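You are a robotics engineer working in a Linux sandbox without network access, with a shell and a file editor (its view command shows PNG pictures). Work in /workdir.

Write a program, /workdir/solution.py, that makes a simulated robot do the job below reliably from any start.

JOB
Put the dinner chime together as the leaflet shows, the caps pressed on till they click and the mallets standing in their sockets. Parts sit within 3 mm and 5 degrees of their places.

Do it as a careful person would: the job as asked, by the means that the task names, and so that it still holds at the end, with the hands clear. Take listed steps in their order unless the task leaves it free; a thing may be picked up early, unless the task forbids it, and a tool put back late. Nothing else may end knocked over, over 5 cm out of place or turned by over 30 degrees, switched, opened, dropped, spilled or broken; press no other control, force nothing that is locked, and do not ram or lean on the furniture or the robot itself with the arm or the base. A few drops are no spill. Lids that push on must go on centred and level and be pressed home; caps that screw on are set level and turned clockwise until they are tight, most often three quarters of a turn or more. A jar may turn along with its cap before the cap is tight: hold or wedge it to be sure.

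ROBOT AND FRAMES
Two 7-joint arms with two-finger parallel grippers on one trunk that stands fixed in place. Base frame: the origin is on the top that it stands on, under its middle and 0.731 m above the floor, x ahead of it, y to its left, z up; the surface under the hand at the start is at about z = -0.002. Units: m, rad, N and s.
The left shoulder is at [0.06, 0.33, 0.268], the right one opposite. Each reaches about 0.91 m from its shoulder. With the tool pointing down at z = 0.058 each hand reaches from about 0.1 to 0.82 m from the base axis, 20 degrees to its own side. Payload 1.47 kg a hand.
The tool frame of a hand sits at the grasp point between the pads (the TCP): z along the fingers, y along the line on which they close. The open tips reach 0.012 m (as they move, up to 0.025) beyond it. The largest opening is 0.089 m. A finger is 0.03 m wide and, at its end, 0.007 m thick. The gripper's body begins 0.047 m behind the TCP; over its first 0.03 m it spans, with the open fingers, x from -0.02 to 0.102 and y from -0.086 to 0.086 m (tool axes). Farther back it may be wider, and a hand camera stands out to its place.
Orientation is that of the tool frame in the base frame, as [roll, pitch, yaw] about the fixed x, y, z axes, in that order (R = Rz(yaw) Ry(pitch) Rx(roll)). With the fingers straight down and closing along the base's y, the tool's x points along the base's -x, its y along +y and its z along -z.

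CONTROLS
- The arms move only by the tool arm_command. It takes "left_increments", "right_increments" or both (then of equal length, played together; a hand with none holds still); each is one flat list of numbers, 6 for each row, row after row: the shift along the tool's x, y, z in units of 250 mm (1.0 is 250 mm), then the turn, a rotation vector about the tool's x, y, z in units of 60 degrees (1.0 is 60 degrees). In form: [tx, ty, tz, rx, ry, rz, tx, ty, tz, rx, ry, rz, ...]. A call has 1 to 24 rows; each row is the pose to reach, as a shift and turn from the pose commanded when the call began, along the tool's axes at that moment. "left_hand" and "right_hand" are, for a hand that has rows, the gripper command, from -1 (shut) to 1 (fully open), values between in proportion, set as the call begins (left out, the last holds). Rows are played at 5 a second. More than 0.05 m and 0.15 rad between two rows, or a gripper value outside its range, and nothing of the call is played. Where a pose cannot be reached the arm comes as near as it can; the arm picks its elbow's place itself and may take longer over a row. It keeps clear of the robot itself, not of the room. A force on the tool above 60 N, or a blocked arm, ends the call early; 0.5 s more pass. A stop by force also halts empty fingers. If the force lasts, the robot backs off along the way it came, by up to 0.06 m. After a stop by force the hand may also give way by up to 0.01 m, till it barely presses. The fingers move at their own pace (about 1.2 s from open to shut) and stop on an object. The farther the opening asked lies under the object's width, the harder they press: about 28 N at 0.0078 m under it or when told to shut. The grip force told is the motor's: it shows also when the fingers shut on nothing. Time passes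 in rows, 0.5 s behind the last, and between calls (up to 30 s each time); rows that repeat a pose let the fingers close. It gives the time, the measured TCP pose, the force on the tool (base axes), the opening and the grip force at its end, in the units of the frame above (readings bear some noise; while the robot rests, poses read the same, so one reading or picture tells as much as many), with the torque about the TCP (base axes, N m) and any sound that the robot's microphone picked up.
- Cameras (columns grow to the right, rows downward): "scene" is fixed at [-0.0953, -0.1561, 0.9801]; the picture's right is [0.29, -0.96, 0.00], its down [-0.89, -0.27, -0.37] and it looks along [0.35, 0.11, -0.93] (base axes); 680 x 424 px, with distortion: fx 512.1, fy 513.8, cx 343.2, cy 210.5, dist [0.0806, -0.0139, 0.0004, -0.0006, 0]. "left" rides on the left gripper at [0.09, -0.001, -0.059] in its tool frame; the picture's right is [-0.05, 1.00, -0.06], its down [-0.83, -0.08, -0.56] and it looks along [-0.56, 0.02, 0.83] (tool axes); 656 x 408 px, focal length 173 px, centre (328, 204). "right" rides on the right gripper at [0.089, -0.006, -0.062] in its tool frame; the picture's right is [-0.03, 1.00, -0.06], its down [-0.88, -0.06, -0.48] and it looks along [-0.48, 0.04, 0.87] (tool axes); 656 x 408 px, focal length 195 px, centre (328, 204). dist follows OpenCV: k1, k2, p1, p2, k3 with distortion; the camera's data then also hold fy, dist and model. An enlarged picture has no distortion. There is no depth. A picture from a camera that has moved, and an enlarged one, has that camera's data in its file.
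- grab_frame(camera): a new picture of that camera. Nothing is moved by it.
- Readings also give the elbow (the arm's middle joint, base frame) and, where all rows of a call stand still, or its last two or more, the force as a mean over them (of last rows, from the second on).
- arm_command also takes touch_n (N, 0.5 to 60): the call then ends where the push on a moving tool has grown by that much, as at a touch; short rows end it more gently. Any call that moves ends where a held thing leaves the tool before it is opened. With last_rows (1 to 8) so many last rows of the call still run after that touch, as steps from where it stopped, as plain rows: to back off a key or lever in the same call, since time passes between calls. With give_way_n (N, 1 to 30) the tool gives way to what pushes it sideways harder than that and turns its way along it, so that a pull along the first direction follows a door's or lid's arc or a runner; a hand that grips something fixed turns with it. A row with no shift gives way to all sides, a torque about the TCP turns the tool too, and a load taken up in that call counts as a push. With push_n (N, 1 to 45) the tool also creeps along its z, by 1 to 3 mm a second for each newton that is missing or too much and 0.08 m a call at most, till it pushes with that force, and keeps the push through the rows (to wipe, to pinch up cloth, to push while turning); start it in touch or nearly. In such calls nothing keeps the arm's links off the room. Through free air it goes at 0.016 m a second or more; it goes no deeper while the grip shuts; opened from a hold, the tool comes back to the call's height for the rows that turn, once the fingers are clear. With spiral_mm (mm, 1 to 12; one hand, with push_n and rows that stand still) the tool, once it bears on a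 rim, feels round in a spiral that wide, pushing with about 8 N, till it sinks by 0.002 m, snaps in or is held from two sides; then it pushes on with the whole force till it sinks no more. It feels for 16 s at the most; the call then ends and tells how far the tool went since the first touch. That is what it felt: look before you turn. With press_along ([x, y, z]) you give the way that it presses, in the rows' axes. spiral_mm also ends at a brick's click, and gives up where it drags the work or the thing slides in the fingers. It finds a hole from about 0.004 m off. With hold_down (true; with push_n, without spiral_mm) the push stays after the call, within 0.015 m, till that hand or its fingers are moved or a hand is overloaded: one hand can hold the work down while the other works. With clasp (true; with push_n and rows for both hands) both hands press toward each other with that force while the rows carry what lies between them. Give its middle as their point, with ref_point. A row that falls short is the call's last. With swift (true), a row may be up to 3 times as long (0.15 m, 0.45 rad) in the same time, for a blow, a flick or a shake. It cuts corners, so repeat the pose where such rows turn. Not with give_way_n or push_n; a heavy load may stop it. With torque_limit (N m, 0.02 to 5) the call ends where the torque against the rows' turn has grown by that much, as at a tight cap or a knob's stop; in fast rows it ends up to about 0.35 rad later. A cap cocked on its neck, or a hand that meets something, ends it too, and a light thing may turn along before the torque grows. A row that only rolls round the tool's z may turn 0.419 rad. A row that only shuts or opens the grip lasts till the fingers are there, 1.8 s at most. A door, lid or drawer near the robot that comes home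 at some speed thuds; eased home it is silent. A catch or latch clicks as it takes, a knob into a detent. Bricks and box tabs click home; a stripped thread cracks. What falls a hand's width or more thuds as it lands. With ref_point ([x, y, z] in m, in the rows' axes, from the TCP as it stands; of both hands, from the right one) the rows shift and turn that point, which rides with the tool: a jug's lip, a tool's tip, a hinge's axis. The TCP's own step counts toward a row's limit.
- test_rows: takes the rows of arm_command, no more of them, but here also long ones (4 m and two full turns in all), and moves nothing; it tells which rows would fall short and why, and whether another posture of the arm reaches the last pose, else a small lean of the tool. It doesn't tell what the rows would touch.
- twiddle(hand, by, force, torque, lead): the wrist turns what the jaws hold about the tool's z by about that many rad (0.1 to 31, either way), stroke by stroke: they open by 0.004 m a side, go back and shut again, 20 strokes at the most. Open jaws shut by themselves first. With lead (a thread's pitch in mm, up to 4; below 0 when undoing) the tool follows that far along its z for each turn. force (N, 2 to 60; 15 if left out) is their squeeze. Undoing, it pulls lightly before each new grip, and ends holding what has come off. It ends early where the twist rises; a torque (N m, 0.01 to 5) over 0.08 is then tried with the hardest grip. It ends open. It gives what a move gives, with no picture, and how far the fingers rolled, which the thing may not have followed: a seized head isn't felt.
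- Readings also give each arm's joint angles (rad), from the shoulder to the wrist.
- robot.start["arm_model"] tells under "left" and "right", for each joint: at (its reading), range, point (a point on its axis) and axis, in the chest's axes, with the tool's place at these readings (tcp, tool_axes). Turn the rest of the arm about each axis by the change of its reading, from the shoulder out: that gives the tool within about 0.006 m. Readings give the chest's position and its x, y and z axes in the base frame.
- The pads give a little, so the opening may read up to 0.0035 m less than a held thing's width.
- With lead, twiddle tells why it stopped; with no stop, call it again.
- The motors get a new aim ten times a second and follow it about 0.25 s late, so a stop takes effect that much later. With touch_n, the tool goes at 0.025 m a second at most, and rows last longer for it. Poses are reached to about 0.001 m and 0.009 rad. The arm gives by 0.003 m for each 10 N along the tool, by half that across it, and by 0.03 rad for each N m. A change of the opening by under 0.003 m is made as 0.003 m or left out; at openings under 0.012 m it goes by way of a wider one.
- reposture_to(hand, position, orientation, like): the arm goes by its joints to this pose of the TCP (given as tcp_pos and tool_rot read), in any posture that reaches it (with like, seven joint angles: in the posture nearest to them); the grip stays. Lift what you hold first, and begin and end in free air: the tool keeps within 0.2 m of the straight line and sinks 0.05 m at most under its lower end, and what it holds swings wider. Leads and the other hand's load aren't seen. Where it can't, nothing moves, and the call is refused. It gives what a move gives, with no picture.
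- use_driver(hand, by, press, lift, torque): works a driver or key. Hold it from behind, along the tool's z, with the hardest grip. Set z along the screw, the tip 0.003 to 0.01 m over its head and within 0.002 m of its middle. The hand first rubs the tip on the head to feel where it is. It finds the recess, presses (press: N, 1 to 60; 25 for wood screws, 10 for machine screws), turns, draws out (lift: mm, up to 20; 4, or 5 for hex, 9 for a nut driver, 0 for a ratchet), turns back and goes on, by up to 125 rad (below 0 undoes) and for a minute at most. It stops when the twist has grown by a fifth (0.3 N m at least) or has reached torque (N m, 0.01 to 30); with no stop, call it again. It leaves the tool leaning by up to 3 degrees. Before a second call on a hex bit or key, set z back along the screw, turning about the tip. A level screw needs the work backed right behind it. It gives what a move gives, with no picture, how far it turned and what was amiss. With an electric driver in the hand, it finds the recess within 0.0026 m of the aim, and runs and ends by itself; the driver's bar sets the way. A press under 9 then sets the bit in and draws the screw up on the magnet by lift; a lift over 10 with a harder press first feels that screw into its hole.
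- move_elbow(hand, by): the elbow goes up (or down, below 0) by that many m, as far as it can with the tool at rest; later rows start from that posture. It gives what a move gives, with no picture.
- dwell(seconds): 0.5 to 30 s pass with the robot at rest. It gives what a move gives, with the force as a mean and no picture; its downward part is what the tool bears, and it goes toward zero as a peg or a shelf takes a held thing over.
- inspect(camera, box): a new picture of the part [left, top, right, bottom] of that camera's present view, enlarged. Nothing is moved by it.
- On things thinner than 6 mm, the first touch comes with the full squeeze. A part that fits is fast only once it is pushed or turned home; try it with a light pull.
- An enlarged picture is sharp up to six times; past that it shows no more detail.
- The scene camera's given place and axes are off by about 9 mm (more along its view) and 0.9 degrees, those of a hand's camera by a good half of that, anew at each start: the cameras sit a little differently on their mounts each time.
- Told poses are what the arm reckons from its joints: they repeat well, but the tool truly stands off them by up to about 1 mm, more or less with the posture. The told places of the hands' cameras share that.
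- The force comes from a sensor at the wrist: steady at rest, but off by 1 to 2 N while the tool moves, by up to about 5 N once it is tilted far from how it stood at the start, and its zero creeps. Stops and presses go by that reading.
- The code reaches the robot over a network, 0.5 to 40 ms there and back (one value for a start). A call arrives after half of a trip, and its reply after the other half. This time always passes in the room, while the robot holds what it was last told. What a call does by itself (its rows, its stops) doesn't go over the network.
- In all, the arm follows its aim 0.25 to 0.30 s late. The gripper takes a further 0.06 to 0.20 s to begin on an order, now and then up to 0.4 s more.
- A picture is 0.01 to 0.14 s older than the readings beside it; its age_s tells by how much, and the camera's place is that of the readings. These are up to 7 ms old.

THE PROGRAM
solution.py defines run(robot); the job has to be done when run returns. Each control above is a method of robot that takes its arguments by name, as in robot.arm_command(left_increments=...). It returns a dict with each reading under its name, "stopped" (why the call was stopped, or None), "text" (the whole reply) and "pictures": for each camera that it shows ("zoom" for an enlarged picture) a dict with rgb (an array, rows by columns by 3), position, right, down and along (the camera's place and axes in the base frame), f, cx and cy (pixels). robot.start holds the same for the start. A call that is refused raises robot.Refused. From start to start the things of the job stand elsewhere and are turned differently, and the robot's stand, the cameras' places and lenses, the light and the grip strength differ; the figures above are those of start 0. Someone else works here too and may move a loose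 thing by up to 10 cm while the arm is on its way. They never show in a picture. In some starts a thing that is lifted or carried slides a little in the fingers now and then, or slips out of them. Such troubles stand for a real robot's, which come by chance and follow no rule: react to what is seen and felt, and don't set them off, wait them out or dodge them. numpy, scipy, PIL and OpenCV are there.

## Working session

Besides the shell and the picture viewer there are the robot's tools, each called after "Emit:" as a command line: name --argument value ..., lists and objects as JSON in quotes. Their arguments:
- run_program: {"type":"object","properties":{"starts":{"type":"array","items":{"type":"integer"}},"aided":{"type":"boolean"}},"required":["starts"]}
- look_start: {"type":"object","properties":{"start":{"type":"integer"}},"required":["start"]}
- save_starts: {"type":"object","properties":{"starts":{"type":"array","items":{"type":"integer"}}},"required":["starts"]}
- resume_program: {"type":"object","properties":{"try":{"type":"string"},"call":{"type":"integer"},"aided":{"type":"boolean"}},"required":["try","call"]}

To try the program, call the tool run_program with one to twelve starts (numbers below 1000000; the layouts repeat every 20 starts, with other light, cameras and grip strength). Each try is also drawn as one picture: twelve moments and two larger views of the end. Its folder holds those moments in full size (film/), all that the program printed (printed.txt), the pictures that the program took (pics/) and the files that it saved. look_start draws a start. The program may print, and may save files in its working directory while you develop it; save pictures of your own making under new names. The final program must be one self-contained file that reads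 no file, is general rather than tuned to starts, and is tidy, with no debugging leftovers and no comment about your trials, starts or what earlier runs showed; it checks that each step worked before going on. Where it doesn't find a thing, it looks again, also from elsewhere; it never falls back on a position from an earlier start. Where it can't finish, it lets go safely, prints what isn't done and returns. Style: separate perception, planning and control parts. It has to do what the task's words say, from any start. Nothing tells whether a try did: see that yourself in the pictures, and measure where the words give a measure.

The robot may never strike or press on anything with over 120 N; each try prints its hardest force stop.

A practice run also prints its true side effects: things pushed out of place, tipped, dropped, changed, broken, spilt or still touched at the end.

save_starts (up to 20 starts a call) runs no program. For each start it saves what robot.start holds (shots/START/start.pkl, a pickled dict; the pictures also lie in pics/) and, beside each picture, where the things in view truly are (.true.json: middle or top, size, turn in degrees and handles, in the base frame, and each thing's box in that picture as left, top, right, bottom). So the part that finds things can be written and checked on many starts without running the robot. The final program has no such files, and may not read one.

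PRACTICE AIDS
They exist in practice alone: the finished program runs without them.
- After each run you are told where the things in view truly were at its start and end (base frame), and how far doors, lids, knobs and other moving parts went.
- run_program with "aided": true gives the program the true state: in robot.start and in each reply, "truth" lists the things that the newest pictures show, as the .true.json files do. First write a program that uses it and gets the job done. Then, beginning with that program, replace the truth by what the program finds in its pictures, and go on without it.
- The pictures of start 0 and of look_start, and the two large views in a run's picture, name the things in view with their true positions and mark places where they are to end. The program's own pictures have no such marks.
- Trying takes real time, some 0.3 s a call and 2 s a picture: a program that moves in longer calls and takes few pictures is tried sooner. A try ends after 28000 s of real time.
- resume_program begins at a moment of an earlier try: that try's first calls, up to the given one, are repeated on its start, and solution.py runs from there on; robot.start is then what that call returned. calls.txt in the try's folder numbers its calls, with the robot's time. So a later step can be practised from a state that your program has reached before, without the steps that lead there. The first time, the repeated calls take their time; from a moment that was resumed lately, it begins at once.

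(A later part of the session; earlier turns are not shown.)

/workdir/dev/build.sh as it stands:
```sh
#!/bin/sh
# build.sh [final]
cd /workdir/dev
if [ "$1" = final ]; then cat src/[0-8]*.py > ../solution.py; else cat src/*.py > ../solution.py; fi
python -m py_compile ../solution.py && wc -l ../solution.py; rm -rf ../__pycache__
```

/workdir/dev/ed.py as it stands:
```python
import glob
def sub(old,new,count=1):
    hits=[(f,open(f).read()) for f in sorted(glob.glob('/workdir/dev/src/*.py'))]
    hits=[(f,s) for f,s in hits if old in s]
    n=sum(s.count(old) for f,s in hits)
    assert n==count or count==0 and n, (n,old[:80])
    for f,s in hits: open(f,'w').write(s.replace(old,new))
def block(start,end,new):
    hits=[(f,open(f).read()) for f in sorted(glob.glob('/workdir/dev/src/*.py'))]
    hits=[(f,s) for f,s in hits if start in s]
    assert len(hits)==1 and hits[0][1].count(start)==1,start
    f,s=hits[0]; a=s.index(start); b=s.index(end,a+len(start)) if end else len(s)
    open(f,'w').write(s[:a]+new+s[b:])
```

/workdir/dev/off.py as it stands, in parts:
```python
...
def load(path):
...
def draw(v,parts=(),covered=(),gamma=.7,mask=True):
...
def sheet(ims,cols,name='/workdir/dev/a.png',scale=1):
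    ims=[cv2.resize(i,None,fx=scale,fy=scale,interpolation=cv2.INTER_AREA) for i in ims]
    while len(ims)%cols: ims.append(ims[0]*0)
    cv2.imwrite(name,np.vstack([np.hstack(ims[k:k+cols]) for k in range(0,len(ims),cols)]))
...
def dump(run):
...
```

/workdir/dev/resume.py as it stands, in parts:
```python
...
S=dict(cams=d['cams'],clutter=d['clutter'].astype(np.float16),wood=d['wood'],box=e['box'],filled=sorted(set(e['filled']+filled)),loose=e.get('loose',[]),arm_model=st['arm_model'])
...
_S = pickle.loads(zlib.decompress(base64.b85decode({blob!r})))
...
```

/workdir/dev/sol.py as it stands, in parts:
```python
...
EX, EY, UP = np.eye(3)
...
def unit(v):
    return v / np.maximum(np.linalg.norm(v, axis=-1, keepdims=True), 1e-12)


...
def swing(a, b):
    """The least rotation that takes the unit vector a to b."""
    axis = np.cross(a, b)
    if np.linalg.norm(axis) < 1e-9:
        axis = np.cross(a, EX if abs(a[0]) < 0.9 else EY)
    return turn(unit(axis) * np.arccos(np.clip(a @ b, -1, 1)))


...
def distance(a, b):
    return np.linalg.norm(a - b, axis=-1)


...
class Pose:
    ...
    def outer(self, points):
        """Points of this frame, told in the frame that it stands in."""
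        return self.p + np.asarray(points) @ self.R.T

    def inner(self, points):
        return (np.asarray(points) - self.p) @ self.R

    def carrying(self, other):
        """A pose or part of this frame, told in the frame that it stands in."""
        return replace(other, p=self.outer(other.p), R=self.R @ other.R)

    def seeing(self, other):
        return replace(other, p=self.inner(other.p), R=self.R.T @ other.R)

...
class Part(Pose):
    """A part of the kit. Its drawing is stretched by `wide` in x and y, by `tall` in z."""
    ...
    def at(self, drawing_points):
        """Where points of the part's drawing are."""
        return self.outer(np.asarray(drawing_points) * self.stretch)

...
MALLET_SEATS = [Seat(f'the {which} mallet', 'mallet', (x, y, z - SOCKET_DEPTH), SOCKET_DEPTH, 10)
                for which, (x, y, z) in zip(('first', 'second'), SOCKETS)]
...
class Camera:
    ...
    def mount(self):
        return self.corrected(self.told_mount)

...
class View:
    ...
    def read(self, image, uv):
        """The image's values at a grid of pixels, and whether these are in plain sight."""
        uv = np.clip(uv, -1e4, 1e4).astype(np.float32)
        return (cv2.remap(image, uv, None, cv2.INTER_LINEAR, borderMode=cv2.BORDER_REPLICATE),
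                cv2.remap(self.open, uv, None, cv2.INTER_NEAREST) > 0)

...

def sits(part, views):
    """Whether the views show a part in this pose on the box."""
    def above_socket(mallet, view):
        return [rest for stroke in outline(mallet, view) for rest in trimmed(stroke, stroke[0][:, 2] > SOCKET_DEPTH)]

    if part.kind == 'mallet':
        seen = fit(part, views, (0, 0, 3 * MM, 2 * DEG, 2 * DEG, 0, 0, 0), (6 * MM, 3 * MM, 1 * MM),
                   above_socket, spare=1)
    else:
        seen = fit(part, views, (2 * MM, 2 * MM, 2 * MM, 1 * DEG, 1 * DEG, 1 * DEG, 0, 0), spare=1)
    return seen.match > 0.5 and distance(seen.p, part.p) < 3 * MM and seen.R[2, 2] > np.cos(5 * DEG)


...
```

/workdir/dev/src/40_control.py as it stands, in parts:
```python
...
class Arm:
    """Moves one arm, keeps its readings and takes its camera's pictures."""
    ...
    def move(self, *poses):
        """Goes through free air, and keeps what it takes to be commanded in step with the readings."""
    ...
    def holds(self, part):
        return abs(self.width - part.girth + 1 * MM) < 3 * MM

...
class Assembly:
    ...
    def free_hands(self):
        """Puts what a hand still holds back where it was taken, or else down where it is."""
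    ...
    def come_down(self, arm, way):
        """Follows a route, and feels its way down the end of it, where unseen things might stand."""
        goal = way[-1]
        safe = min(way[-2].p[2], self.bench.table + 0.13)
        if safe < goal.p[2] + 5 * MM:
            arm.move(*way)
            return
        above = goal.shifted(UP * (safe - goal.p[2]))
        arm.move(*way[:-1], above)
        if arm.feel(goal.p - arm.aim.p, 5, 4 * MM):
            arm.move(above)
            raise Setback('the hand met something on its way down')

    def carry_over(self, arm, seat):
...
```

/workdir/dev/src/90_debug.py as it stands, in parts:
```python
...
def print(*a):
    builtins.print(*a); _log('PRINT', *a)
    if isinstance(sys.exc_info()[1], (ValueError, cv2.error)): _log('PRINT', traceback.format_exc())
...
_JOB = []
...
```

```bash
cd /workdir/dev; python rep.py '034*'; grep -n "SEATED the cap of the blue" ../runs/034_start148/log.txt; awk '/SEATED the cap of the blue/{f=1} f' ../runs/034_start148/log.txt | grep -v "force\|sits" | sed 's/ q\[.*//; s/  */ /g' | cut -c1-170 | head -90
```

```text
== 034_start148
c441 v103 held mallet m0.88 at[364.6 27.8 51.9] tilt0.5 moved [2. 0.1 3.3] [ 0. -0.2 -0. ] w7.1/7.5
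c492 v118 SET DOWN
c500 v121 fitting the first mallet: it does not go down.
looks per seat [1, 1, 1, 1, 1, 1, 1, 1, 10, 1]
168: 603.9 c386 v92 SEATED the cap of the blue bar
 603.9 c386 v92 SEATED the cap of the blue bar
 603.9 c387 v92 choose right cost0.5 rank0 [330.8 9. 97.7] h0 tilt0 roll0 top114
 608.3 c390 v93 track True box m0.95 at[265.9 -20.6 41.6] tilt0.0
 612.2 c392 v93 feel True of-20.0 z96.9 w0.0 F[0.2 0.1 0.9]
 626.3 c404 v93 reply None {'heard': 'snap'}
 629.7 c407 v93 choose right cost1.2 rank0 [ 314. -122.5 236.4] h-20 tilt14 roll0 top236
 637.0 c413 v96 track True box m0.98 at[265.4 -20.7 41.6] tilt0.0
 637.0 c414 v96 choose right cost2.4 rank0 [ 392.5 -379.2 138.4] h-60 tilt14 roll0 top236
 645.4 c420 v99 examine mallet m0.95 at[ 416.1 -353.9 18.5] tilt90.0
 645.4 c420 v99 tight 0.0
 645.4 c421 v99 choose right cost8.6 rank0 [ 407.6 -258.6 38.1] h95 tilt40 roll-0 top139
 662.5 c426 v99 feel False of-51.3 z78.4 w18.9 F[ 0.5 -0.3 0.2]
 662.5 c427 v100 hover True mallet m0.95 at[ 415.2 -354.1 18.5] tilt90.0
 668.1 c429 v100 feel False of-40.0 z38.7 w18.9 F[ 0. -0.1 0.4]
 671.5 c431 v100 picked True
 671.5 c432 v100 choose right cost4.9 rank0 [401.8 -35.8 154. ] h121 tilt-50 roll-0 top163
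 677.9 c435 v101 held mallet m0.87 at[365.3 26.1 55.9] tilt0.5 moved [ 2.4 -0. -0.1] [-0. 0.7 0. ] w7.1/7.5
 677.9 c436 v102 track True box m1.00 at[265.3 -20.6 41.6] tilt0.0
 680.9 c438 v102 feel True of-46.7 z139.5 w7.1 F[ 0. -0.3 0.6]
 682.1 c439 v102 feel True of-41.1 z139.5 w7.1 F[ 0.1 -0.4 0.8]
 683.3 c441 v103 held mallet m0.88 at[364.6 27.8 51.9] tilt0.5 moved [2. 0.1 3.3] [ 0. -0.2 -0. ] w7.1/7.5
 683.3 c442 v104 track True box m1.00 at[265.3 -20.6 41.6] tilt0.0
 684.7 c444 v105 held mallet m0.94 at[364.2 27.7 57.3] tilt0.3 moved [ 0.4 0.1 -0. ] [ 0. 0. -0.] w7.1/7.5
 684.7 c445 v106 track True box m1.00 at[265.2 -20.9 41.6] tilt0.0
 687.9 c447 v106 feel True of-46.7 z142.3 w7.1 F[-0.1 -0.2 0.9]
 689.1 c448 v106 feel True of-39.9 z142.3 w7.1 F[ 0. -0.5 0.7]
 690.3 c450 v107 held mallet m0.93 at[362.9 27.4 57. ] tilt0.7 moved [-0.2 0.8 0.3] [-0.3 -0.2 0.3] w7.1/7.5
 690.3 c451 v108 track True box m1.00 at[265.5 -21. 41.6] tilt0.0
 693.5 c453 v108 feel True of-46.6 z142.4 w7.1 F[0.4 0. 0.8]
 694.8 c454 v108 feel True of-39.9 z142.4 w7.6 F[-0.1 -0.1 0.8]
 695.9 c456 v109 held mallet m0.94 at[363.4 28. 57. ] tilt0.5 moved [-0.3 0.4 0.6] [-0.1 -0.3 0.1] w7.6/7.5
 695.9 c457 v110 track True box m1.00 at[265.3 -20.8 41.6] tilt0.0
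 699.1 c459 v110 feel True of-46.6 z142.3 w7.1 F[0.1 0. 1.1]
 700.4 c460 v110 feel True of-39.5 z142.3 w7.6 F[-0.1 -0.3 1.2]
 701.5 c462 v111 held mallet m0.94 at[363. 27.6 56.9] tilt0.6 moved [ 0.1 -0. 0. ] [-0. -0.1 0. ] w7.6/7.5
 701.5 c463 v112 track True box m1.00 at[265.3 -20.8 41.6] tilt0.0
 704.7 c465 v112 feel True of-46.5 z142.4 w7.6 F[ 0.1 -0.1 1. ]
 706.0 c466 v112 feel True of-39.5 z142.4 w7.6 F[-0.4 -0.4 0.6]
 707.1 c468 v113 held mallet m0.90 at[363.4 28. 56.9] tilt0.8 moved [-0.1 0. 0.5] [-0. -0.2 0. ] w7.6/7.5
 707.1 c469 v114 track True box m1.00 at[265.5 -20.6 41.6] tilt0.0
 710.3 c471 v114 feel True of-46.6 z142.6 w7.6 F[-0.2 0. 0.9]
 711.5 c472 v114 feel True of-39.4 z142.6 w7.6 F[-0.1 -0.3 0.7]
 712.7 c474 v115 held mallet m0.93 at[363.3 28.2 56.1] tilt0.9 moved [-0.1 0.1 0.2] [-0. -0.2 0. ] w7.6/7.5
 712.7 c475 v116 track True box m1.00 at[265.2 -20.7 41.6] tilt0.0
 715.9 c477 v116 feel True of-46.7 z142.6 w7.6 F[ 0.5 -0.3 1. ]
 717.2 c478 v116 feel True of-39.2 z142.3 w7.6 F[ 0.6 -0.3 0.4]
 718.3 c480 v117 held mallet m0.92 at[363.5 28.5 56.4] tilt1.0 moved [ 0. -0.1 0.1] [ 0. -0.1 -0. ] w7.6/7.5
 718.3 c481 v118 track True box m1.00 at[265.3 -20.8 41.6] tilt0.0
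 721.6 c483 v118 feel True of-46.7 z142.4 w7.6 F[-0.1 -0.4 0.8]
 722.9 c484 v118 feel True of-38.9 z142.4 w7.6 F[-0.3 -0.1 0.6]
 724.0 c486 v118 choose right cost9.6 rank0 [ 407.4 -251.7 39.1] h96 tilt41 roll0 top169
 734.5 c489 v118 feel False of-65.2 z64.0 w7.1 F[0.7 0.5 0.2]
 737.7 c490 v118 feel True of-40.0 z42.2 w7.1 F[0.1 0.2 0.7]
 740.6 c492 v118 SET DOWN
 740.6 c493 v118 choose right cost2.3 rank0 [211.9 85.4 236.4] h160 tilt14 roll0 top236
 750.3 c500 v121 track True box m0.97 at[265.9 -21.2 41.6] tilt0.0
 750.3 c500 v121 PRINT While fitting the first mallet: it does not go down.
 750.3 c501 v121 choose right cost1.6 rank0 [ 419.8 -175.8 141.7] h120 tilt14 roll0 top236
 759.6 c508 v124 examine mallet m0.95 at[ 416.3 -350.7 18.8] tilt90.1
 759.6 c508 v124 tight 0.0
 759.6 c509 v124 choose right cost8.0 rank0 [ 407.7 -255.6 38.3] h95 tilt40 roll-0 top142
 769.7 c512 v124 feel False of-51.3 z78.1 w19.1 F[0.5 0.6 0.1]
 769.7 c513 v125 hover True mallet m0.90 at[ 416.2 -351. 18.8] tilt90.1
 775.4 c515 v125 feel False of-40.0 z38.3 w19.1 F[0.4 0. 0.4]
 778.8 c517 v125 picked True
 778.8 c518 v125 choose right cost4.8 rank0 [401.4 -36.1 153.1] h120 tilt-50 roll-0 top162
 785.2 c521 v126 held mallet m0.94 at[363.7 28.6 57.5] tilt0.8 moved [-1.1 0.4 1.1] [-0.1 -0.6 0.1] w7.1/7.5
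 785.2 c522 v127 track True box m1.00 at[265.3 -20.7 41.6] tilt0.0
 791.3 c524 v127 feel True of-46.8 z108.0 w7.1 F[0.1 0.1 0.2]
 794.6 c526 v127 SEATED the first mallet
 794.6 c527 v127 choose right cost3.0 rank0 [ 367.4 -180.8 138.6] h120 tilt14 roll0 top154
 802.1 c533 v130 examine mallet m0.93 at[ 364. -358.7 18.9] tilt90.1
 802.1 c533 v130 tight 0.0
 802.1 c534 v130 choose right cost5.9 rank0 [ 355.5 -263.5 38.3] h95 tilt40 roll-0 top139
 812.4 c537 v130 feel False of-51.1 z78.0 w19.1 F[0.1 0.3 0.3]
 812.4 c538 v131 hover True mallet m0.94 at[ 363.7 -358.4 18.9] tilt90.1
 818.0 c540 v131 feel False of-40.0 z38.1 w19.1 F[0.2 0.2 0.3]
 821.4 c542 v131 picked True
 821.4 c543 v131 choose right cost3.6 rank0 [ 370.3 -119.3 153.1] h100 tilt-50 roll-0 top162
 827.3 c546 v132 held mallet m0.97 at[357.1 -46.7 57.7] tilt0.4 moved [-0.9 -0.1 0.5] [ 0. -0.4 -0. ] w7.1/7.5
 827.3 c547 v133 track True box m1.00 at[265.3 -20.4 41.6] tilt0.0
 833.3 c549 v133 feel True of-46.8 z107.8 w7.1 F[ 0.2 -0.1 0.5]
 836.6 c551 v133 SEATED the second mallet
 836.6 c552 v133 choose right cost2.9 rank0 [151.4 -50.2 269.4] h-120 tilt14 roll0 top269
 848.3 c559 v136 track True box m0.95 at[266. -21.1 41.6] tilt0.0
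 854.4 c562 v136 PRINT The chime is put together.
 854.4 c562 v136 PRINT clock 854 calls 562 views 137 cpu 57
```

```bash
cd /workdir/dev; cat > t53.py <<'E'
from off import *
d,cams,V=dump('034_start148')
ims=[]
for k in (101,103,105,126):
    v=V[k]; nxt=V[k+1]
    print(k,v.load.p*1000,v.load.R[:,2],nxt.load.p*1000,nxt.load.R[:,2],v.load.tall,v.pinch*1000,v.tool.p*1000)
    ims.append(draw(v,[v.tool.carrying(nxt.load)]))
sheet(ims,2)
E
python t53.py
```

```text
101 [60.383 -0.    77.259] [-0.765  0.    -0.645] [62.756 -0.024 77.204] [-0.773 -0.    -0.635] 0.9573665015462269 [-8.194  0.    19.453] [374.9   9.8 153.6]
103 [62.756 -0.024 77.204] [-0.773 -0.    -0.635] [64.754  0.062 80.553] [-0.771  0.    -0.637] 0.9573665015462269 [-8.194  0.    19.453] [374.7  10.5 153.3]
105 [64.754  0.062 80.553] [-0.771  0.    -0.637] [65.155  0.179 80.515] [-0.771  0.    -0.636] 0.9573665015462269 [-8.194  0.    19.453] [375.3  10.4 158.8]
126 [60.269 -0.    76.231] [-0.766  0.    -0.643] [59.131  0.375 77.296] [-0.759 -0.003 -0.651] 0.9557054429498653 [-8.201 -0.    18.679] [374.9  10.5 152.5]
```

View /workdir/dev/a.png

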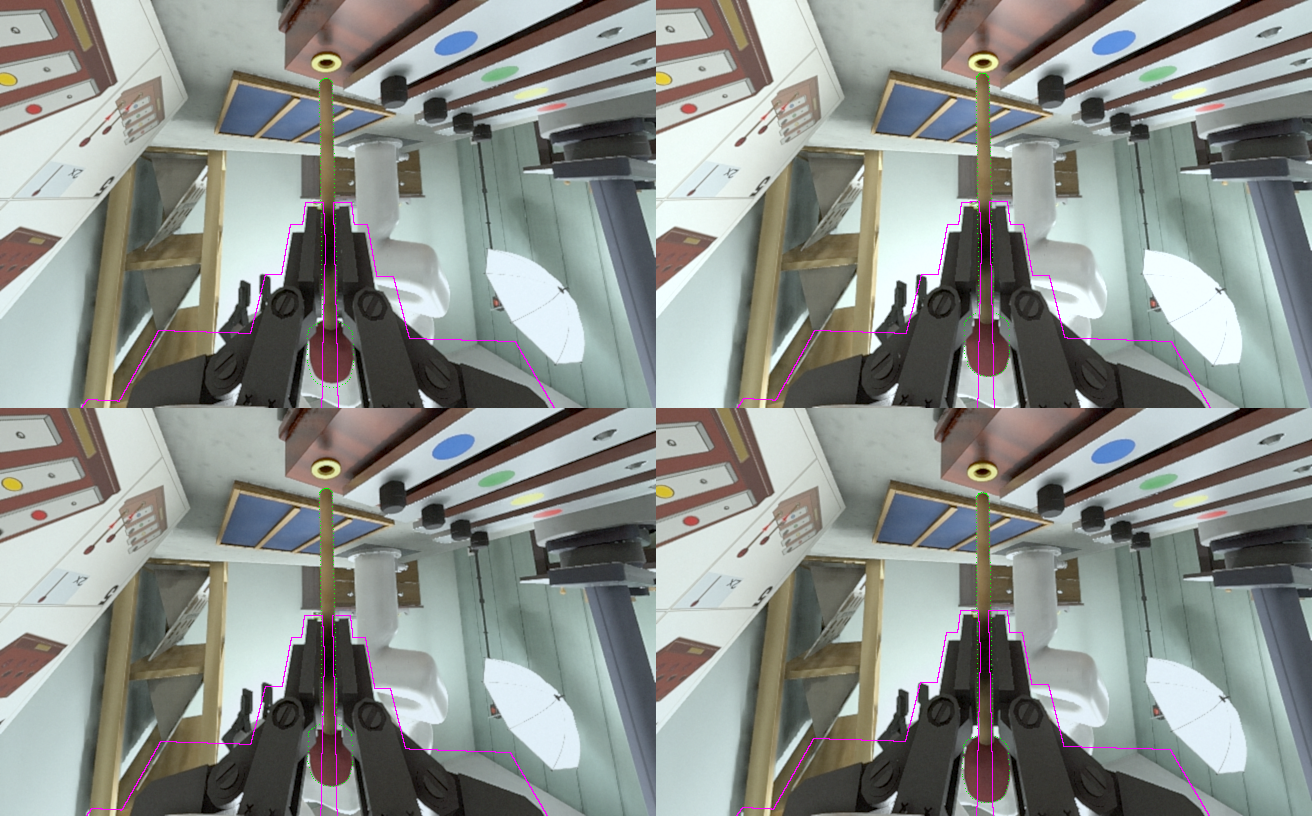

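```bash
cd /workdir/dev; cat resume.py; cat > e48.py <<'E'
from ed import *
sub('''def sits(part, views):''','''def landed(mallet, eye, pinch, height):
    """A held mallet whose end touches at this height, which tells how far along the line of sight it is."""
    end = eye + (mallet.p - eye) * (height - eye[2]) / (mallet.p - eye)[2]
    if distance(end, mallet.p) > 0.016:
        return mallet
    pivot = mallet.outer(mallet.inner(pinch) * UP)
    return replace(mallet, p=end, R=swing(mallet.R[:, 2], unit(pivot - end)) @ mallet.R)


def sits(part, views):''')
sub('''                    return
            arm.move(above)
        self.free_hands()''','''                    return
            if met and seat in MALLET_SEATS:
                eye, pinched = arm.tool.outer([arm.camera.mount.p, arm.pinch])
                rim = self.bench.box.at(seat.place)[2] + entry
                arm.load = arm.tool.seeing(landed(arm.tool.carrying(arm.load), eye, pinched, rim))
            arm.move(above)
        self.free_hands()''')
E
python e48.py; python resume.py 034_start148 436
```

```text
"""resume.py RUN CALL [extra.py]: builds a dev solution.py that takes over the state of an earlier try"""
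import sys,re,pickle,base64,zlib,glob,numpy as np
run,call=sys.argv[1],int(sys.argv[2])
d=pickle.load(open(f'/workdir/runs/{run}/dump.pkl','rb')); st=pickle.load(open('/workdir/shots/0/start.pkl','rb'))
if 'call' in d['views'][0]: e=[e for e in d['views'] if e['call']<=call][-1]
else: e=d['views'][[int(m[2]) for l in open(f'/workdir/runs/{run}/log.txt') if (m:=re.search(r' c(\d+) v(\d+)',l)) and int(m[1])<=call][-1]]
filled=[l.split('SEATED ')[1].strip() for l in open(f'/workdir/runs/{run}/log.txt') if 'SEATED' in l and int(re.search(r' c(\d+) ',l)[1])<=call]
S=dict(cams=d['cams'],clutter=d['clutter'].astype(np.float16),wood=d['wood'],box=e['box'],filled=sorted(set(e['filled']+filled)),loose=e.get('loose',[]),arm_model=st['arm_model'])
blob=base64.b85encode(zlib.compress(pickle.dumps(S))).decode()
src=''.join(open(f).read() for f in sorted(glob.glob('/workdir/dev/src/*.py')))
src+=f'''
import base64, zlib
_S = pickle.loads(zlib.decompress(base64.b85decode({blob!r})))
_STATE['calls'] = {call}
def _bearings(self):
    b = self.bench
    b.box, b.clutter, b.woodwork, b.loose = Part(**_S['box']), _S['clutter'].astype(float), _S['wood'].astype(float), [Part(**p) for p in _S['loose']]
    b.filled = [s for s in BAR_SEATS + CAP_SEATS + MALLET_SEATS if s.name in _S['filled']]
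    _JOB[0].clicked = [s for s in b.filled if s in CAP_SEATS]
    for a in self.arms: a.camera.error, a.camera.white = _S['cams'][a.side]['error'], _S['cams'][a.side]['white']
    Arm.unwind = _unwind
_unwind = Arm.unwind; Arm.unwind = lambda s: None; Scout.get_bearings = _bearings
_run2 = run
def run(robot):
    pics = {{k: dict(position=c['mount'][0], right=c['mount'][1][:, 0], down=c['mount'][1][:, 1], along=c['mount'][1][:, 2], f=c['f'], rgb=np.zeros((408, 656, 3))) for k, c in _S['cams'].items()}}
    r = robot.dwell(seconds=0.5); _STATE['calls'] += 1
    for k, p in pics.items():
        R = Rotation.from_euler('xyz', r[k + '_tool_rot']).as_matrix()
        for n in ('position', 'right', 'down', 'along'): p[n] = R @ p[n]
        p['position'] = p['position'] + r[k + '_tcp_pos']
    robot.start = dict(r, pictures=pics, arm_model=_S['arm_model'])
    _run2(robot)
'''
if len(sys.argv)>3: src+=open(sys.argv[3]).read()
open('/workdir/solution.py','w').write(src); compile(src,'s','exec'); print(len(src),S['filled'])
239804 ['the blue bar', 'the cap of the blue bar', 'the cap of the green bar', 'the cap of the red bar', 'the cap of the yellow bar', 'the green bar', 'the red bar', 'the yellow bar']
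```

```bash
cd /workdir/dev; python - <<'E'
s=open('resume.py').read()
s=s.replace("arm_model=st['arm_model'])","arm_model=st['arm_model'],load=e['load'],pinch=e['pinch'],side=e['side'])\nif e['load']: S['taken']=max([p for p in [x for x in d['views'] if x['call']<=call and not x['load']][-1]['loose'] if p['kind']==e['load']['kind']],key=lambda p:-abs(p['tall']-e['load']['tall']))")
s=s.replace("    Arm.unwind = _unwind\n_unwind","    for a in self.arms:\n        if _S['load'] and a.side == _S['side'] and a.holds(Part(**_S['load'])): a.load, a.pinch, _JOB[0].taken_from = Part(**_S['load']), _S['pinch'], Part(**_S['taken'])\n    Arm.unwind = _unwind\n_unwind")
open('resume.py','w').write(s)
E
python resume.py 034_start148 442
```

```text
240430 ['the blue bar', 'the cap of the blue bar', 'the cap of the green bar', 'the cap of the red bar', 'the cap of the yellow bar', 'the green bar', 'the red bar', 'the yellow bar']
```

Emit:
resume_program --try "034_start148" --call 442 --aided true

```text
start 148: the program ran to its end; ended at 821 s after 83 calls; force stops 0; side effects: none; picture: runs/035_start148/film.png
truly, at the start (base frame, m): chime box middle [0.265, -0.021, 0.033], turned -5.0 degrees; red spot tone bar middle [0.29, 0.335, 0.016], turned -90.0 degrees; yellow spot tone bar middle [0.295, 0.175, 0.016], turned -92.0 degrees; green spot tone bar middle [0.297, 0.226, 0.016], turned 88.0 degrees; blue spot tone bar middle [0.284, 0.279, 0.016], turned 83.0 degrees; chime mallet middle [0.357, -0.282, 0.019], turned 5.0 degrees; chime mallet middle [0.409, -0.278, 0.019], turned 5.0 degrees; bar cap middle [0.323, -0.188, 0.013], turned -174.0 degrees; bar cap middle [0.355, -0.181, 0.013], turned -22.0 degrees; bar cap middle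 [0.332, -0.343, 0.013], turned -119.0 degrees; bar cap middle [0.299, -0.228, 0.013], turned 77.0 degrees; leaflet middle [0.561, 0.02, 0.13], turned -85.0 degrees; mallet tray middle [0.357, -0.276, 0.01], turned 5.0 degrees; bar tray middle [0.297, 0.251, 0.006], turned -92.0 degrees; yellow t-shirt middle [0.515, -0.492, 0.033], its own corners (two of the hem, then the upper outer ends) [[0.502, -0.419, 0.005], [0.517, -0.485, 0.005], [0.428, -0.548, 0.005], [0.581, -0.433, 0.005]], the middle of its top edge [0.502, -0.573, 0.008], 21% lying open; clothes basket middle [0.506, -0.49, 0.039], turned -174.0 degrees
truly, at the end (base frame, m): chime box middle [0.266, -0.021, 0.033], turned -5.0 degrees; red spot tone bar middle [0.182, -0.013, 0.051], turned 175.0 degrees; yellow spot tone bar middle [0.23, -0.018, 0.051], turned -5.0 degrees; green spot tone bar middle [0.279, -0.022, 0.051], turned 175.0 degrees; blue spot tone bar middle [0.328, -0.027, 0.051], turned -5.0 degrees; chime mallet middle [0.358, -0.051, 0.089], turned 0.0 degrees; chime mallet middle [0.364, 0.03, 0.089], turned 0.0 degrees; bar cap middle [0.234, 0.026, 0.064], turned -129.0 degrees; bar cap middle [0.282, 0.017, 0.064], turned 3.0 degrees; bar cap middle [0.331, 0.008, 0.064], turned -96.0 degrees; bar cap middle [0.185, 0.036, 0.064], turned 41.0 degrees; mallet tray middle [0.357, -0.276, 0.01], turned 5.0 degrees; bar tray middle [0.297, 0.251, 0.006], turned -92.0 degrees; yellow t-shirt middle [0.515, -0.492, 0.033], its own corners (two of the hem, then the upper outer ends) [[0.502, -0.419, 0.005], [0.517, -0.485, 0.005], [0.428, -0.548, 0.005], [0.581, -0.433, 0.005]], the middle of its top edge [0.502, -0.573, 0.008], 21% lying open; clothes basket middle [0.506, -0.49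, 0.039], turned -174.0 degrees
The chime is put together.
clock 821 calls 525 views 21 cpu 5
```

```bash
cd /workdir/dev; grep -v "force\|sits" ../runs/035_start148/log.txt | sed 's/ q\[.*//; s/  */ /g' | cut -c1-190 | head -60
```

```text
 694.5 c448 v-1 choose left cost1.4 rank0 [373.4 -26.6 222.2] h40 tilt14 roll0 top308
 703.4 c455 v2 track True box m1.00 at[266.1 -20.5 41.6] err[ 0.1 0.5 -0.5] tilt0.0/0 dyaw-0.1
 710.5 c459 v2 choose right cost1.4 rank0 [ 314.2 -122.4 236.4] h-20 tilt14 roll0 top308
 720.3 c466 v5 track True box m0.88 at[265.7 -20.6 41.6] err[-0.3 0.4 -0.5] tilt0.0/0 dyaw0.0
 720.3 c467 v5 choose right cost4.0 rank0 [378.5 -45.9 158.7] h101 tilt-50 roll0 top237
 732.3 c471 v6 held mallet m0.94 at[364. 27.3 57.4] err[-0.2 1.5 -3. ] tilt0.2/4 tall0.957/0.956 moved [-0. -0. 0.] [ 0.1 -0. -0.1] w7.1/7.5
 732.3 c472 v7 track True box m1.00 at[265.6 -21. 41.6] err[-0.4 0. -0.5] tilt0.0/0 dyaw0.3
 735.5 c474 v7 feel True of-46.7 z142.1 w7.1 F[ 0.3 -0.4 0.6]
 736.7 c475 v7 feel True of-40.0 z142.1 w7.6 F[-0.1 0. 0.4]
 737.8 c477 v8 held mallet m0.95 at[364.5 22.4 60.2] err[-0.7 0.7 -0.3] tilt3.2/5 tall0.957/0.956 moved [0.1 0.8 0.6] [-0.3 -0. 0.4] w7.6/7.5
 737.8 c478 v9 track True box m1.00 at[265.5 -21. 41.6] err[-0.5 0. -0.5] tilt0.0/0 dyaw0.2
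 739.2 c480 v10 held mallet m0.90 at[364.4 27.2 57.4] err[-0.5 0.4 -1. ] tilt0.1/1 tall0.957/0.956 moved [ 0.9 -0. -0.4] [ 0. 0.3 -0. ] w7.1/7.5
 739.2 c481 v11 track True box m0.97 at[265.7 -21.1 41.6] err[-0.3 -0.1 -0.5] tilt0.0/0 dyaw0.2
 745.4 c483 v11 feel True of-46.6 z110.1 w7.1 F[-0.2 -0.2 0.7]
 748.7 c485 v11 SEATED the first mallet
 748.7 c486 v11 choose right cost2.9 rank0 [ 340.6 -383.8 138.6] h-60 tilt14 roll0 top178
 762.1 c494 v14 examine mallet m0.94 at[ 364.3 -358.2 18.9] err[ 0.6 0.1 -0.3] tilt90.1/90 tall0.957/0.956
 762.1 c494 v14 tight 0.0
 762.1 c495 v14 choose right cost7.3 rank0 [ 355.9 -262.9 38.3] h95 tilt40 roll-0 top138
 779.0 c500 v14 feel False of-51.3 z77.9 w19.1 F[ 0.2 -0.1 -0.1]
 779.0 c501 v15 hover True mallet m0.93 at[ 363.8 -359.2 18.9] err[-0. -1. -0.3] tilt90.1/90 tall0.957/0.956
 784.6 c503 v15 feel False of-40.0 z38.6 w19.1 F[0.1 0.1 0.2]
 788.0 c505 v15 picked True
 788.0 c506 v15 choose right cost3.2 rank0 [ 370.9 -120.3 153.6] h100 tilt-50 roll-0 top163
 793.8 c509 v16 held mallet m0.95 at[358.1 -47. 57.7] err[-0.1 0.8 0.2] tilt0.2/0 tall0.957/0.956 moved [-0.1 -0. 0.5] [ 0.1 -0.1 -0.1] w7.1/7.5
 793.8 c510 v17 track True box m0.96 at[265.1 -20.9 41.6] err[-0.9 0.1 -0.5] tilt0.0/0 dyaw0.3
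 799.7 c512 v17 feel True of-46.7 z109.1 w7.1 F[0.1 0. 0.8]
 803.1 c514 v17 SEATED the second mallet
 803.1 c515 v17 choose right cost3.3 rank0 [151.2 -50.7 269.4] h-120 tilt14 roll0 top269
 814.7 c522 v20 track True box m0.95 at[266. -21.2 41.6] err[ 0. -0.2 -0.5] tilt0.0/0 dyaw0.1
 820.8 c525 v20 PRINT The chime is put together.
 820.8 c525 v20 PRINT clock 821 calls 525 views 21 cpu 5
```

```bash
cd /workdir/dev; ./build.sh
```

```text
2147 ../solution.py
```

Emit:
run_program --starts '[151,153,154,158,159,161]' --aided true

```text
start 151: the program ran to its end; ended at 878 s after 530 calls; force stops 0; side effects: none; picture: runs/036_start151/film.png
truly, at the start (base frame, m): chime box middle [0.24, 0.022, 0.031], turned 159.0 degrees; red spot tone bar middle [0.256, 0.33, 0.017], turned -83.0 degrees; yellow spot tone bar middle [0.262, 0.286, 0.017], turned 97.0 degrees; green spot tone bar middle [0.252, 0.386, 0.017], turned 104.0 degrees; blue spot tone bar middle [0.267, 0.242, 0.017], turned -83.0 degrees; chime mallet middle [0.291, -0.231, 0.02], turned -87.0 degrees; chime mallet middle [0.294, -0.286, 0.02], turned -87.0 degrees; bar cap middle [0.278, -0.113, 0.007], turned 71.0 degrees; bar cap middle [0.207, -0.185, 0.013], turned -30.0 degrees; bar cap middle [0.169, -0.15, 0.007], turned -64.0 degrees; bar cap middle [0.369, -0.184, 0.013], turned 39.0 degrees; leaflet middle [0.51, -0.027, 0.129], turned -83.0 degrees; mallet tray middle [0.297, -0.232, 0.01], turned -87.0 degrees; yellow t-shirt middle [0.435, -0.424, 0.033], its own corners (two of the hem, then the upper outer ends) [[0.427, -0.351, 0.005], [0.438, -0.418, 0.005], [0.346, -0.475, 0.005], [0.503, -0.37, 0.005]], the middle of its top edge [0.418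, -0.503, 0.008], 20% lying open; bar tray middle [0.259, 0.308, 0.007], turned -83.0 degrees; clothes basket middle [0.426, -0.422, 0.039], turned -177.0 degrees
truly, at the end (base frame, m): chime box middle [0.241, 0.022, 0.031], turned 159.0 degrees; red spot tone bar middle [0.326, -0.009, 0.048], turned 160.0 degrees; yellow spot tone bar middle [0.276, 0.01, 0.048], turned -21.0 degrees; green spot tone bar middle [0.228, 0.028, 0.048], turned -20.0 degrees; blue spot tone bar middle [0.178, 0.046, 0.048], turned 159.0 degrees; chime mallet middle [0.125, 0.003, 0.085], turned 31.0 degrees; chime mallet middle [0.155, 0.079, 0.085], turned 132.0 degrees; bar cap middle [0.213, -0.012, 0.061], turned 141.0 degrees; bar cap middle [0.165, 0.011, 0.061], turned 38.0 degrees; bar cap middle [0.307, -0.059, 0.061], turned -75.0 degrees; bar cap middle [0.26, -0.035, 0.061], turned 47.0 degrees; yellow t-shirt middle [0.435, -0.424, 0.033], its own corners (two of the hem, then the upper outer ends) [[0.427, -0.351, 0.005], [0.438, -0.418, 0.005], [0.346, -0.475, 0.005], [0.503, -0.37, 0.005]], the middle of its top edge [0.418, -0.503, 0.008], 20% lying open; clothes basket middle [0.426, -0.422, 0.039], turned -177.0 degrees; bar tray middle [0.259, 0.304, 0.007], turned -83.0 degrees; mallet tray middle [0.297, -0.231, 0.01], turned -87.0 degrees
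While fitting the cap of the blue bar: it is no longer where it was seen.
The chime is put together.
clock 878 calls 530 views 129 cpu 85

start 153: the program ran to its end; ended at 717 s after 451 calls; force stops 0; side effects: none; picture: runs/036_start153/film.png
truly, at the start (base frame, m): chime box middle [0.287, 0.021, 0.028], turned 74.0 degrees; red spot tone bar middle [0.399, 0.364, 0.015], turned 73.0 degrees; yellow spot tone bar middle [0.376, 0.271, 0.015], turned 76.0 degrees; green spot tone bar middle [0.366, 0.22, 0.015], turned 81.0 degrees; blue spot tone bar middle [0.385, 0.313, 0.015], turned 77.0 degrees; chime mallet middle [0.291, -0.238, 0.016], turned -95.0 degrees; chime mallet middle [0.287, -0.289, 0.016], turned -95.0 degrees; bar cap middle [0.267, -0.133, 0.004], turned -43.0 degrees; bar cap middle [0.173, -0.18, 0.004], turned 168.0 degrees; bar cap middle [0.176, -0.112, 0.004], turned -7.0 degrees; bar cap middle [0.368, -0.207, 0.01], turned 166.0 degrees; leaflet middle [0.557, -0.011, 0.118], turned -97.0 degrees; mallet tray middle [0.297, -0.239, 0.007], turned -95.0 degrees; bar tray middle [0.381, 0.291, 0.005], turned -103.0 degrees; yellow t-shirt middle [0.397, -0.467, 0.031], its own corners (two of the hem, then the upper outer ends) [[0.401, -0.393, 0.003], [0.401, -0.461, 0.003], [0.3, -0.503, 0.002], [0.475, -0.424, 0.002]], the middle of its top edge [0.366, -0.543, 0.006], 20% lying open; clothes basket middle [0.388, -0.463, 0.036], turned 173.0 degrees
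truly, at the end (base frame, m): chime box middle [0.287, 0.022, 0.028], turned 74.0 degrees; red spot tone bar middle [0.264, -0.059, 0.045], turned 74.0 degrees; yellow spot tone bar middle [0.276, -0.013, 0.045], turned 74.0 degrees; green spot tone bar middle [0.291, 0.035, 0.045], turned 74.0 degrees; blue spot tone bar middle [0.304, 0.08, 0.045], turned 74.0 degrees; chime mallet middle [0.259, 0.127, 0.081], turned -81.0 degrees; chime mallet middle [0.329, 0.106, 0.081], turned 39.0 degrees; bar cap middle [0.271, 0.09, 0.057], turned -19.0 degrees; bar cap middle [0.236, 0.0, 0.057], turned 152.0 degrees; bar cap middle [0.217, -0.045, 0.057], turned -22.0 degrees; bar cap middle [0.254, 0.045, 0.057], turned -151.0 degrees; yellow t-shirt middle [0.397, -0.467, 0.031], its own corners (two of the hem, then the upper outer ends) [[0.401, -0.393, 0.003], [0.401, -0.461, 0.003], [0.3, -0.503, 0.002], [0.475, -0.424, 0.002]], the middle of its top edge [0.366, -0.543, 0.006], 20% lying open; clothes basket middle [0.388, -0.463, 0.036], turned 173.0 degrees; bar tray middle [0.381, 0.291, 0.005], turned -103.0 degrees; mallet tray middle [0.297, -0.238, 0.007], turned -95.0 degrees
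The chime is put together.
clock 717 calls 451 views 112 cpu 61

start 154: the program ran to its end; ended at 785 s after 477 calls; force stops 0; side effects: none; picture: runs/036_start154/film.png
truly, at the start (base frame, m): chime box middle [0.276, -0.057, 0.029], turned -101.0 degrees; red spot tone bar middle [0.395, 0.14, 0.013], turned -97.0 degrees; yellow spot tone bar middle [0.418, 0.2, 0.013], turned 79.0 degrees; green spot tone bar middle [0.404, 0.316, 0.013], turned 83.0 degrees; blue spot tone bar middle [0.404, 0.257, 0.013], turned 73.0 degrees; chime mallet middle [0.344, -0.39, 0.013], turned -97.0 degrees; chime mallet middle [0.337, -0.444, 0.013], turned -97.0 degrees; bar cap middle [0.325, -0.338, 0.007], turned -118.0 degrees; bar cap middle [0.207, -0.273, 0.001], turned 135.0 degrees; bar cap middle [0.269, -0.339, 0.007], turned -152.0 degrees; bar cap middle [0.416, -0.358, 0.007], turned 20.0 degrees; mallet tray middle [0.351, -0.392, 0.004], turned -97.0 degrees; bar tray middle [0.412, 0.236, 0.001], turned -101.0 degrees; yellow t-shirt middle [0.47, -0.657, 0.032], its own corners (two of the hem, then the upper outer ends) [[0.473, -0.572, -0.001], [0.474, -0.65, -0.001], [0.359, -0.699, -0.001], [0.558, -0.607, -0.001]], the middle of its top edge [0.436, -0.744, 0.003], 21% lying open; clothes basket middle [0.46, -0.653, 0.034], turned 174.0 degrees; leaflet middle [0.632, -0.173, 0.129], turned -102.0 degrees
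truly, at the end (base frame, m): chime box middle [0.276, -0.057, 0.029], turned -101.0 degrees; red spot tone bar middle [0.293, 0.03, 0.048], turned -101.0 degrees; yellow spot tone bar middle [0.284, -0.021, 0.048], turned 79.0 degrees; green spot tone bar middle [0.274, -0.071, 0.048], turned 79.0 degrees; blue spot tone bar middle [0.264, -0.122, 0.048], turned 79.0 degrees; chime mallet middle [0.316, -0.166, 0.089], turned 20.0 degrees; chime mallet middle [0.237, -0.149, 0.089], turned 161.0 degrees; bar cap middle [0.3, -0.129, 0.062], turned -51.0 degrees; bar cap middle [0.344, 0.021, 0.062], turned 159.0 degrees; bar cap middle [0.314, -0.079, 0.062], turned -102.0 degrees; bar cap middle [0.329, -0.029, 0.062], turned 69.0 degrees; mallet tray middle [0.351, -0.392, 0.004], turned -97.0 degrees; bar tray middle [0.412, 0.236, 0.001], turned -101.0 degrees; yellow t-shirt middle [0.47, -0.657, 0.032], its own corners (two of the hem, then the upper outer ends) [[0.473, -0.572, -0.001], [0.474, -0.65, -0.001], [0.359, -0.699, -0.001], [0.558, -0.607, -0.001]], the middle of its top edge [0.436, -0.744, 0.003], 21% lying open; clothes basket middle [0.46, -0.653, 0.034], turned 174.0 degrees; leaflet middle [0.632, -0.173, 0.129], turned -102.0 degrees
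The chime is put together.
clock 785 calls 477 views 112 cpu 68

start 158: the program ran to its end; ended at 787 s after 507 calls; force stops 0; side effects: none; picture: runs/036_start158/film.png
truly, at the start (base frame, m): chime box middle [0.281, -0.009, 0.03], turned -167.0 degrees; red spot tone bar middle [0.356, 0.339, 0.01], turned 84.0 degrees; yellow spot tone bar middle [0.346, 0.238, 0.01], turned 84.0 degrees; green spot tone bar middle [0.34, 0.187, 0.01], turned 84.0 degrees; blue spot tone bar middle [0.351, 0.288, 0.01], turned -98.0 degrees; chime mallet middle [0.39, -0.337, 0.013], turned 5.0 degrees; chime mallet middle [0.452, -0.331, 0.013], turned 5.0 degrees; bar cap middle [0.31, -0.393, 0.006], turned 62.0 degrees; bar cap middle [0.254, -0.312, 0.0], turned 102.0 degrees; bar cap middle [0.228, -0.194, 0.0], turned 132.0 degrees; bar cap middle [0.303, -0.255, 0.006], turned -2.0 degrees; mallet tray middle [0.39, -0.329, 0.003], turned 5.0 degrees; bar tray middle [0.348, 0.263, -0.002], turned -96.0 degrees; leaflet middle [0.603, 0.0, 0.133], turned -85.0 degrees; yellow t-shirt middle [0.562, -0.568, 0.029], its own corners (two of the hem, then the upper outer ends) [[0.55, -0.485, -0.003], [0.565, -0.56, -0.003], [0.463, -0.629, -0.004], [0.638, -0.503, -0.004]], the middle of its top edge [0.546, -0.658, 0.001], 21% lying open; clothes basket middle [0.552, -0.565, 0.034], turned -175.0 degrees
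truly, at the end (base frame, m): chime box middle [0.281, -0.009, 0.03], turned -167.0 degrees; red spot tone bar middle [0.379, 0.015, 0.05], turned 14.0 degrees; yellow spot tone bar middle [0.322, 0.001, 0.05], turned 13.0 degrees; green spot tone bar middle [0.267, -0.011, 0.05], turned 13.0 degrees; blue spot tone bar middle [0.21, -0.026, 0.05], turned -167.0 degrees; chime mallet middle [0.189, -0.097, 0.096], turned 39.0 degrees; chime mallet middle [0.169, -0.011, 0.096], turned 98.0 degrees; bar cap middle [0.219, -0.066, 0.066], turned 148.0 degrees; bar cap middle [0.393, -0.042, 0.066], turned 105.0 degrees; bar cap middle [0.335, -0.049, 0.066], turned 115.0 degrees; bar cap middle [0.277, -0.057, 0.066], turned 21.0 degrees; mallet tray middle [0.39, -0.329, 0.003], turned 5.0 degrees; bar tray middle [0.348, 0.263, -0.002], turned -96.0 degrees; yellow t-shirt middle [0.562, -0.568, 0.029], its own corners (two of the hem, then the upper outer ends) [[0.55, -0.485, -0.003], [0.565, -0.56, -0.003], [0.463, -0.629, -0.004], [0.638, -0.503, -0.004]], the middle of its top edge [0.546, -0.658, 0.001], 21% lying open; clothes basket middle [0.552, -0.565, 0.034], turned -175.0 degrees
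While fitting the yellow bar: it has slipped out of the fingers.
The chime is put together.
clock 787 calls 507 views 121 cpu 58

start 159: the program ran to its end; ended at 907 s after 554 calls; force stops 0; side effects: none; picture: runs/036_start159/film.png
truly, at the start (base frame, m): chime box middle [0.272, -0.062, 0.029], turned 6.0 degrees; red spot tone bar middle [0.421, 0.198, 0.011], turned -98.0 degrees; yellow spot tone bar middle [0.418, 0.133, 0.011], turned 92.0 degrees; green spot tone bar middle [0.396, 0.315, 0.011], turned 87.0 degrees; blue spot tone bar middle [0.411, 0.252, 0.011], turned -94.0 degrees; chime mallet middle [0.346, -0.394, 0.011], turned -4.0 degrees; chime mallet middle [0.404, -0.398, 0.011], turned -4.0 degrees; bar cap middle [0.338, -0.285, 0.005], turned -25.0 degrees; bar cap middle [0.279, -0.422, 0.005], turned 2.0 degrees; bar cap middle [0.256, -0.489, 0.005], turned -57.0 degrees; bar cap middle [0.306, -0.275, 0.005], turned 63.0 degrees; leaflet middle [0.625, -0.207, 0.14], turned -89.0 degrees; mallet tray middle [0.347, -0.386, 0.001], turned -4.0 degrees; bar tray middle [0.411, 0.225, -0.002], turned -90.0 degrees; yellow t-shirt middle [0.48, -0.654, 0.029], its own corners (two of the hem, then the upper outer ends) [[0.482, -0.569, -0.004], [0.485, -0.647, -0.004], [0.371, -0.699, -0.004], [0.567, -0.601, -0.004]], the middle of its top edge [0.45, -0.742, 0.0], 20% lying open; clothes basket middle [0.471, -0.65, 0.032], turned 176.0 degrees
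truly, at the end (base frame, m): chime box middle [0.272, -0.062, 0.029], turned 6.0 degrees; red spot tone bar middle [0.179, -0.072, 0.05], turned -174.0 degrees; yellow spot tone bar middle [0.232, -0.066, 0.05], turned 6.0 degrees; green spot tone bar middle [0.287, -0.06, 0.05], turned 6.0 degrees; blue spot tone bar middle [0.341, -0.054, 0.05], turned -174.0 degrees; chime mallet middle [0.379, -0.07, 0.095], turned 4.0 degrees; chime mallet middle [0.367, 0.014, 0.095], turned 20.0 degrees; bar cap middle [0.172, -0.017, 0.065], turned 83.0 degrees; bar cap middle [0.337, -0.016, 0.065], turned 58.0 degrees; bar cap middle [0.282, -0.017, 0.065], turned 60.0 degrees; bar cap middle [0.227, -0.017, 0.065], turned 165.0 degrees; mallet tray middle [0.347, -0.386, 0.001], turned -4.0 degrees; bar tray middle [0.411, 0.225, -0.002], turned -90.0 degrees; yellow t-shirt middle [0.48, -0.654, 0.029], its own corners (two of the hem, then the upper outer ends) [[0.482, -0.569, -0.004], [0.485, -0.647, -0.004], [0.371, -0.699, -0.004], [0.567, -0.601, -0.004]], the middle of its top edge [0.45, -0.742, 0.0], 20% lying open; clothes basket middle [0.471, -0.65, 0.032], turned 176.0 degrees; leaflet middle [0.625, -0.207, 0.14], turned -89.0 degrees
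While fitting the cap of the yellow bar: it has slipped out of the fingers.
The chime is put together.
clock 907 calls 554 views 134 cpu 78

start 161: the program ran to its end; ended at 823 s after 505 calls; force stops 0; side effects: none; picture: runs/036_start161/film.png
truly, at the start (base frame, m): chime box middle [0.258, 0.034, 0.036], turned -173.0 degrees; red spot tone bar middle [0.367, 0.414, 0.016], turned -92.0 degrees; yellow spot tone bar middle [0.384, 0.304, 0.016], turned -87.0 degrees; green spot tone bar middle [0.373, 0.348, 0.016], turned -88.0 degrees; blue spot tone bar middle [0.391, 0.238, 0.016], turned -102.0 degrees; chime mallet middle [0.388, -0.276, 0.018], turned -90.0 degrees; chime mallet middle [0.388, -0.33, 0.018], turned -90.0 degrees; bar cap middle [0.169, -0.28, 0.006], turned 126.0 degrees; bar cap middle [0.278, -0.142, 0.006], turned -109.0 degrees; bar cap middle [0.341, -0.162, 0.006], turned 74.0 degrees; bar cap middle [0.454, -0.237, 0.012], turned 97.0 degrees; mallet tray middle [0.396, -0.277, 0.008], turned -91.0 degrees; leaflet middle [0.65, 0.017, 0.149], turned -91.0 degrees; bar tray middle [0.382, 0.33, 0.005], turned -87.0 degrees; yellow t-shirt middle [0.516, -0.538, 0.036], its own corners (two of the hem, then the upper outer ends) [[0.515, -0.454, 0.004], [0.521, -0.531, 0.004], [0.41, -0.586, 0.003], [0.601, -0.483, 0.003]], the middle of its top edge [0.488, -0.626, 0.007], 21% lying open; clothes basket middle [0.507, -0.534, 0.039], turned 178.0 degrees
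truly, at the end (base frame, m): chime box middle [0.259, 0.034, 0.036], turned -173.0 degrees; red spot tone bar middle [0.347, 0.045, 0.056], turned -173.0 degrees; yellow spot tone bar middle [0.296, 0.039, 0.056], turned -173.0 degrees; green spot tone bar middle [0.245, 0.032, 0.056], turned -173.0 degrees; blue spot tone bar middle [0.193, 0.025, 0.056], turned -173.0 degrees; chime mallet middle [0.169, -0.037, 0.101], turned 35.0 degrees; chime mallet middle [0.157, 0.038, 0.101], turned 115.0 degrees; bar cap middle [0.199, -0.011, 0.071], turned -70.0 degrees; bar cap middle [0.353, -0.006, 0.071], turned -111.0 degrees; bar cap middle [0.302, -0.007, 0.071], turned 111.0 degrees; bar cap middle [0.25, -0.009, 0.071], turned 135.0 degrees; bar tray middle [0.382, 0.33, 0.005], turned -87.0 degrees; mallet tray middle [0.396, -0.276, 0.008], turned -90.0 degrees; yellow t-shirt middle [0.516, -0.538, 0.036], its own corners (two of the hem, then the upper outer ends) [[0.515, -0.454, 0.004], [0.521, -0.531, 0.004], [0.41, -0.586, 0.003], [0.601, -0.483, 0.003]], the middle of its top edge [0.488, -0.626, 0.007], 21% lying open; clothes basket middle [0.507, -0.534, 0.039], turned 178.0 degrees
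The chime is put together.
clock 823 calls 505 views 118 cpu 68
```

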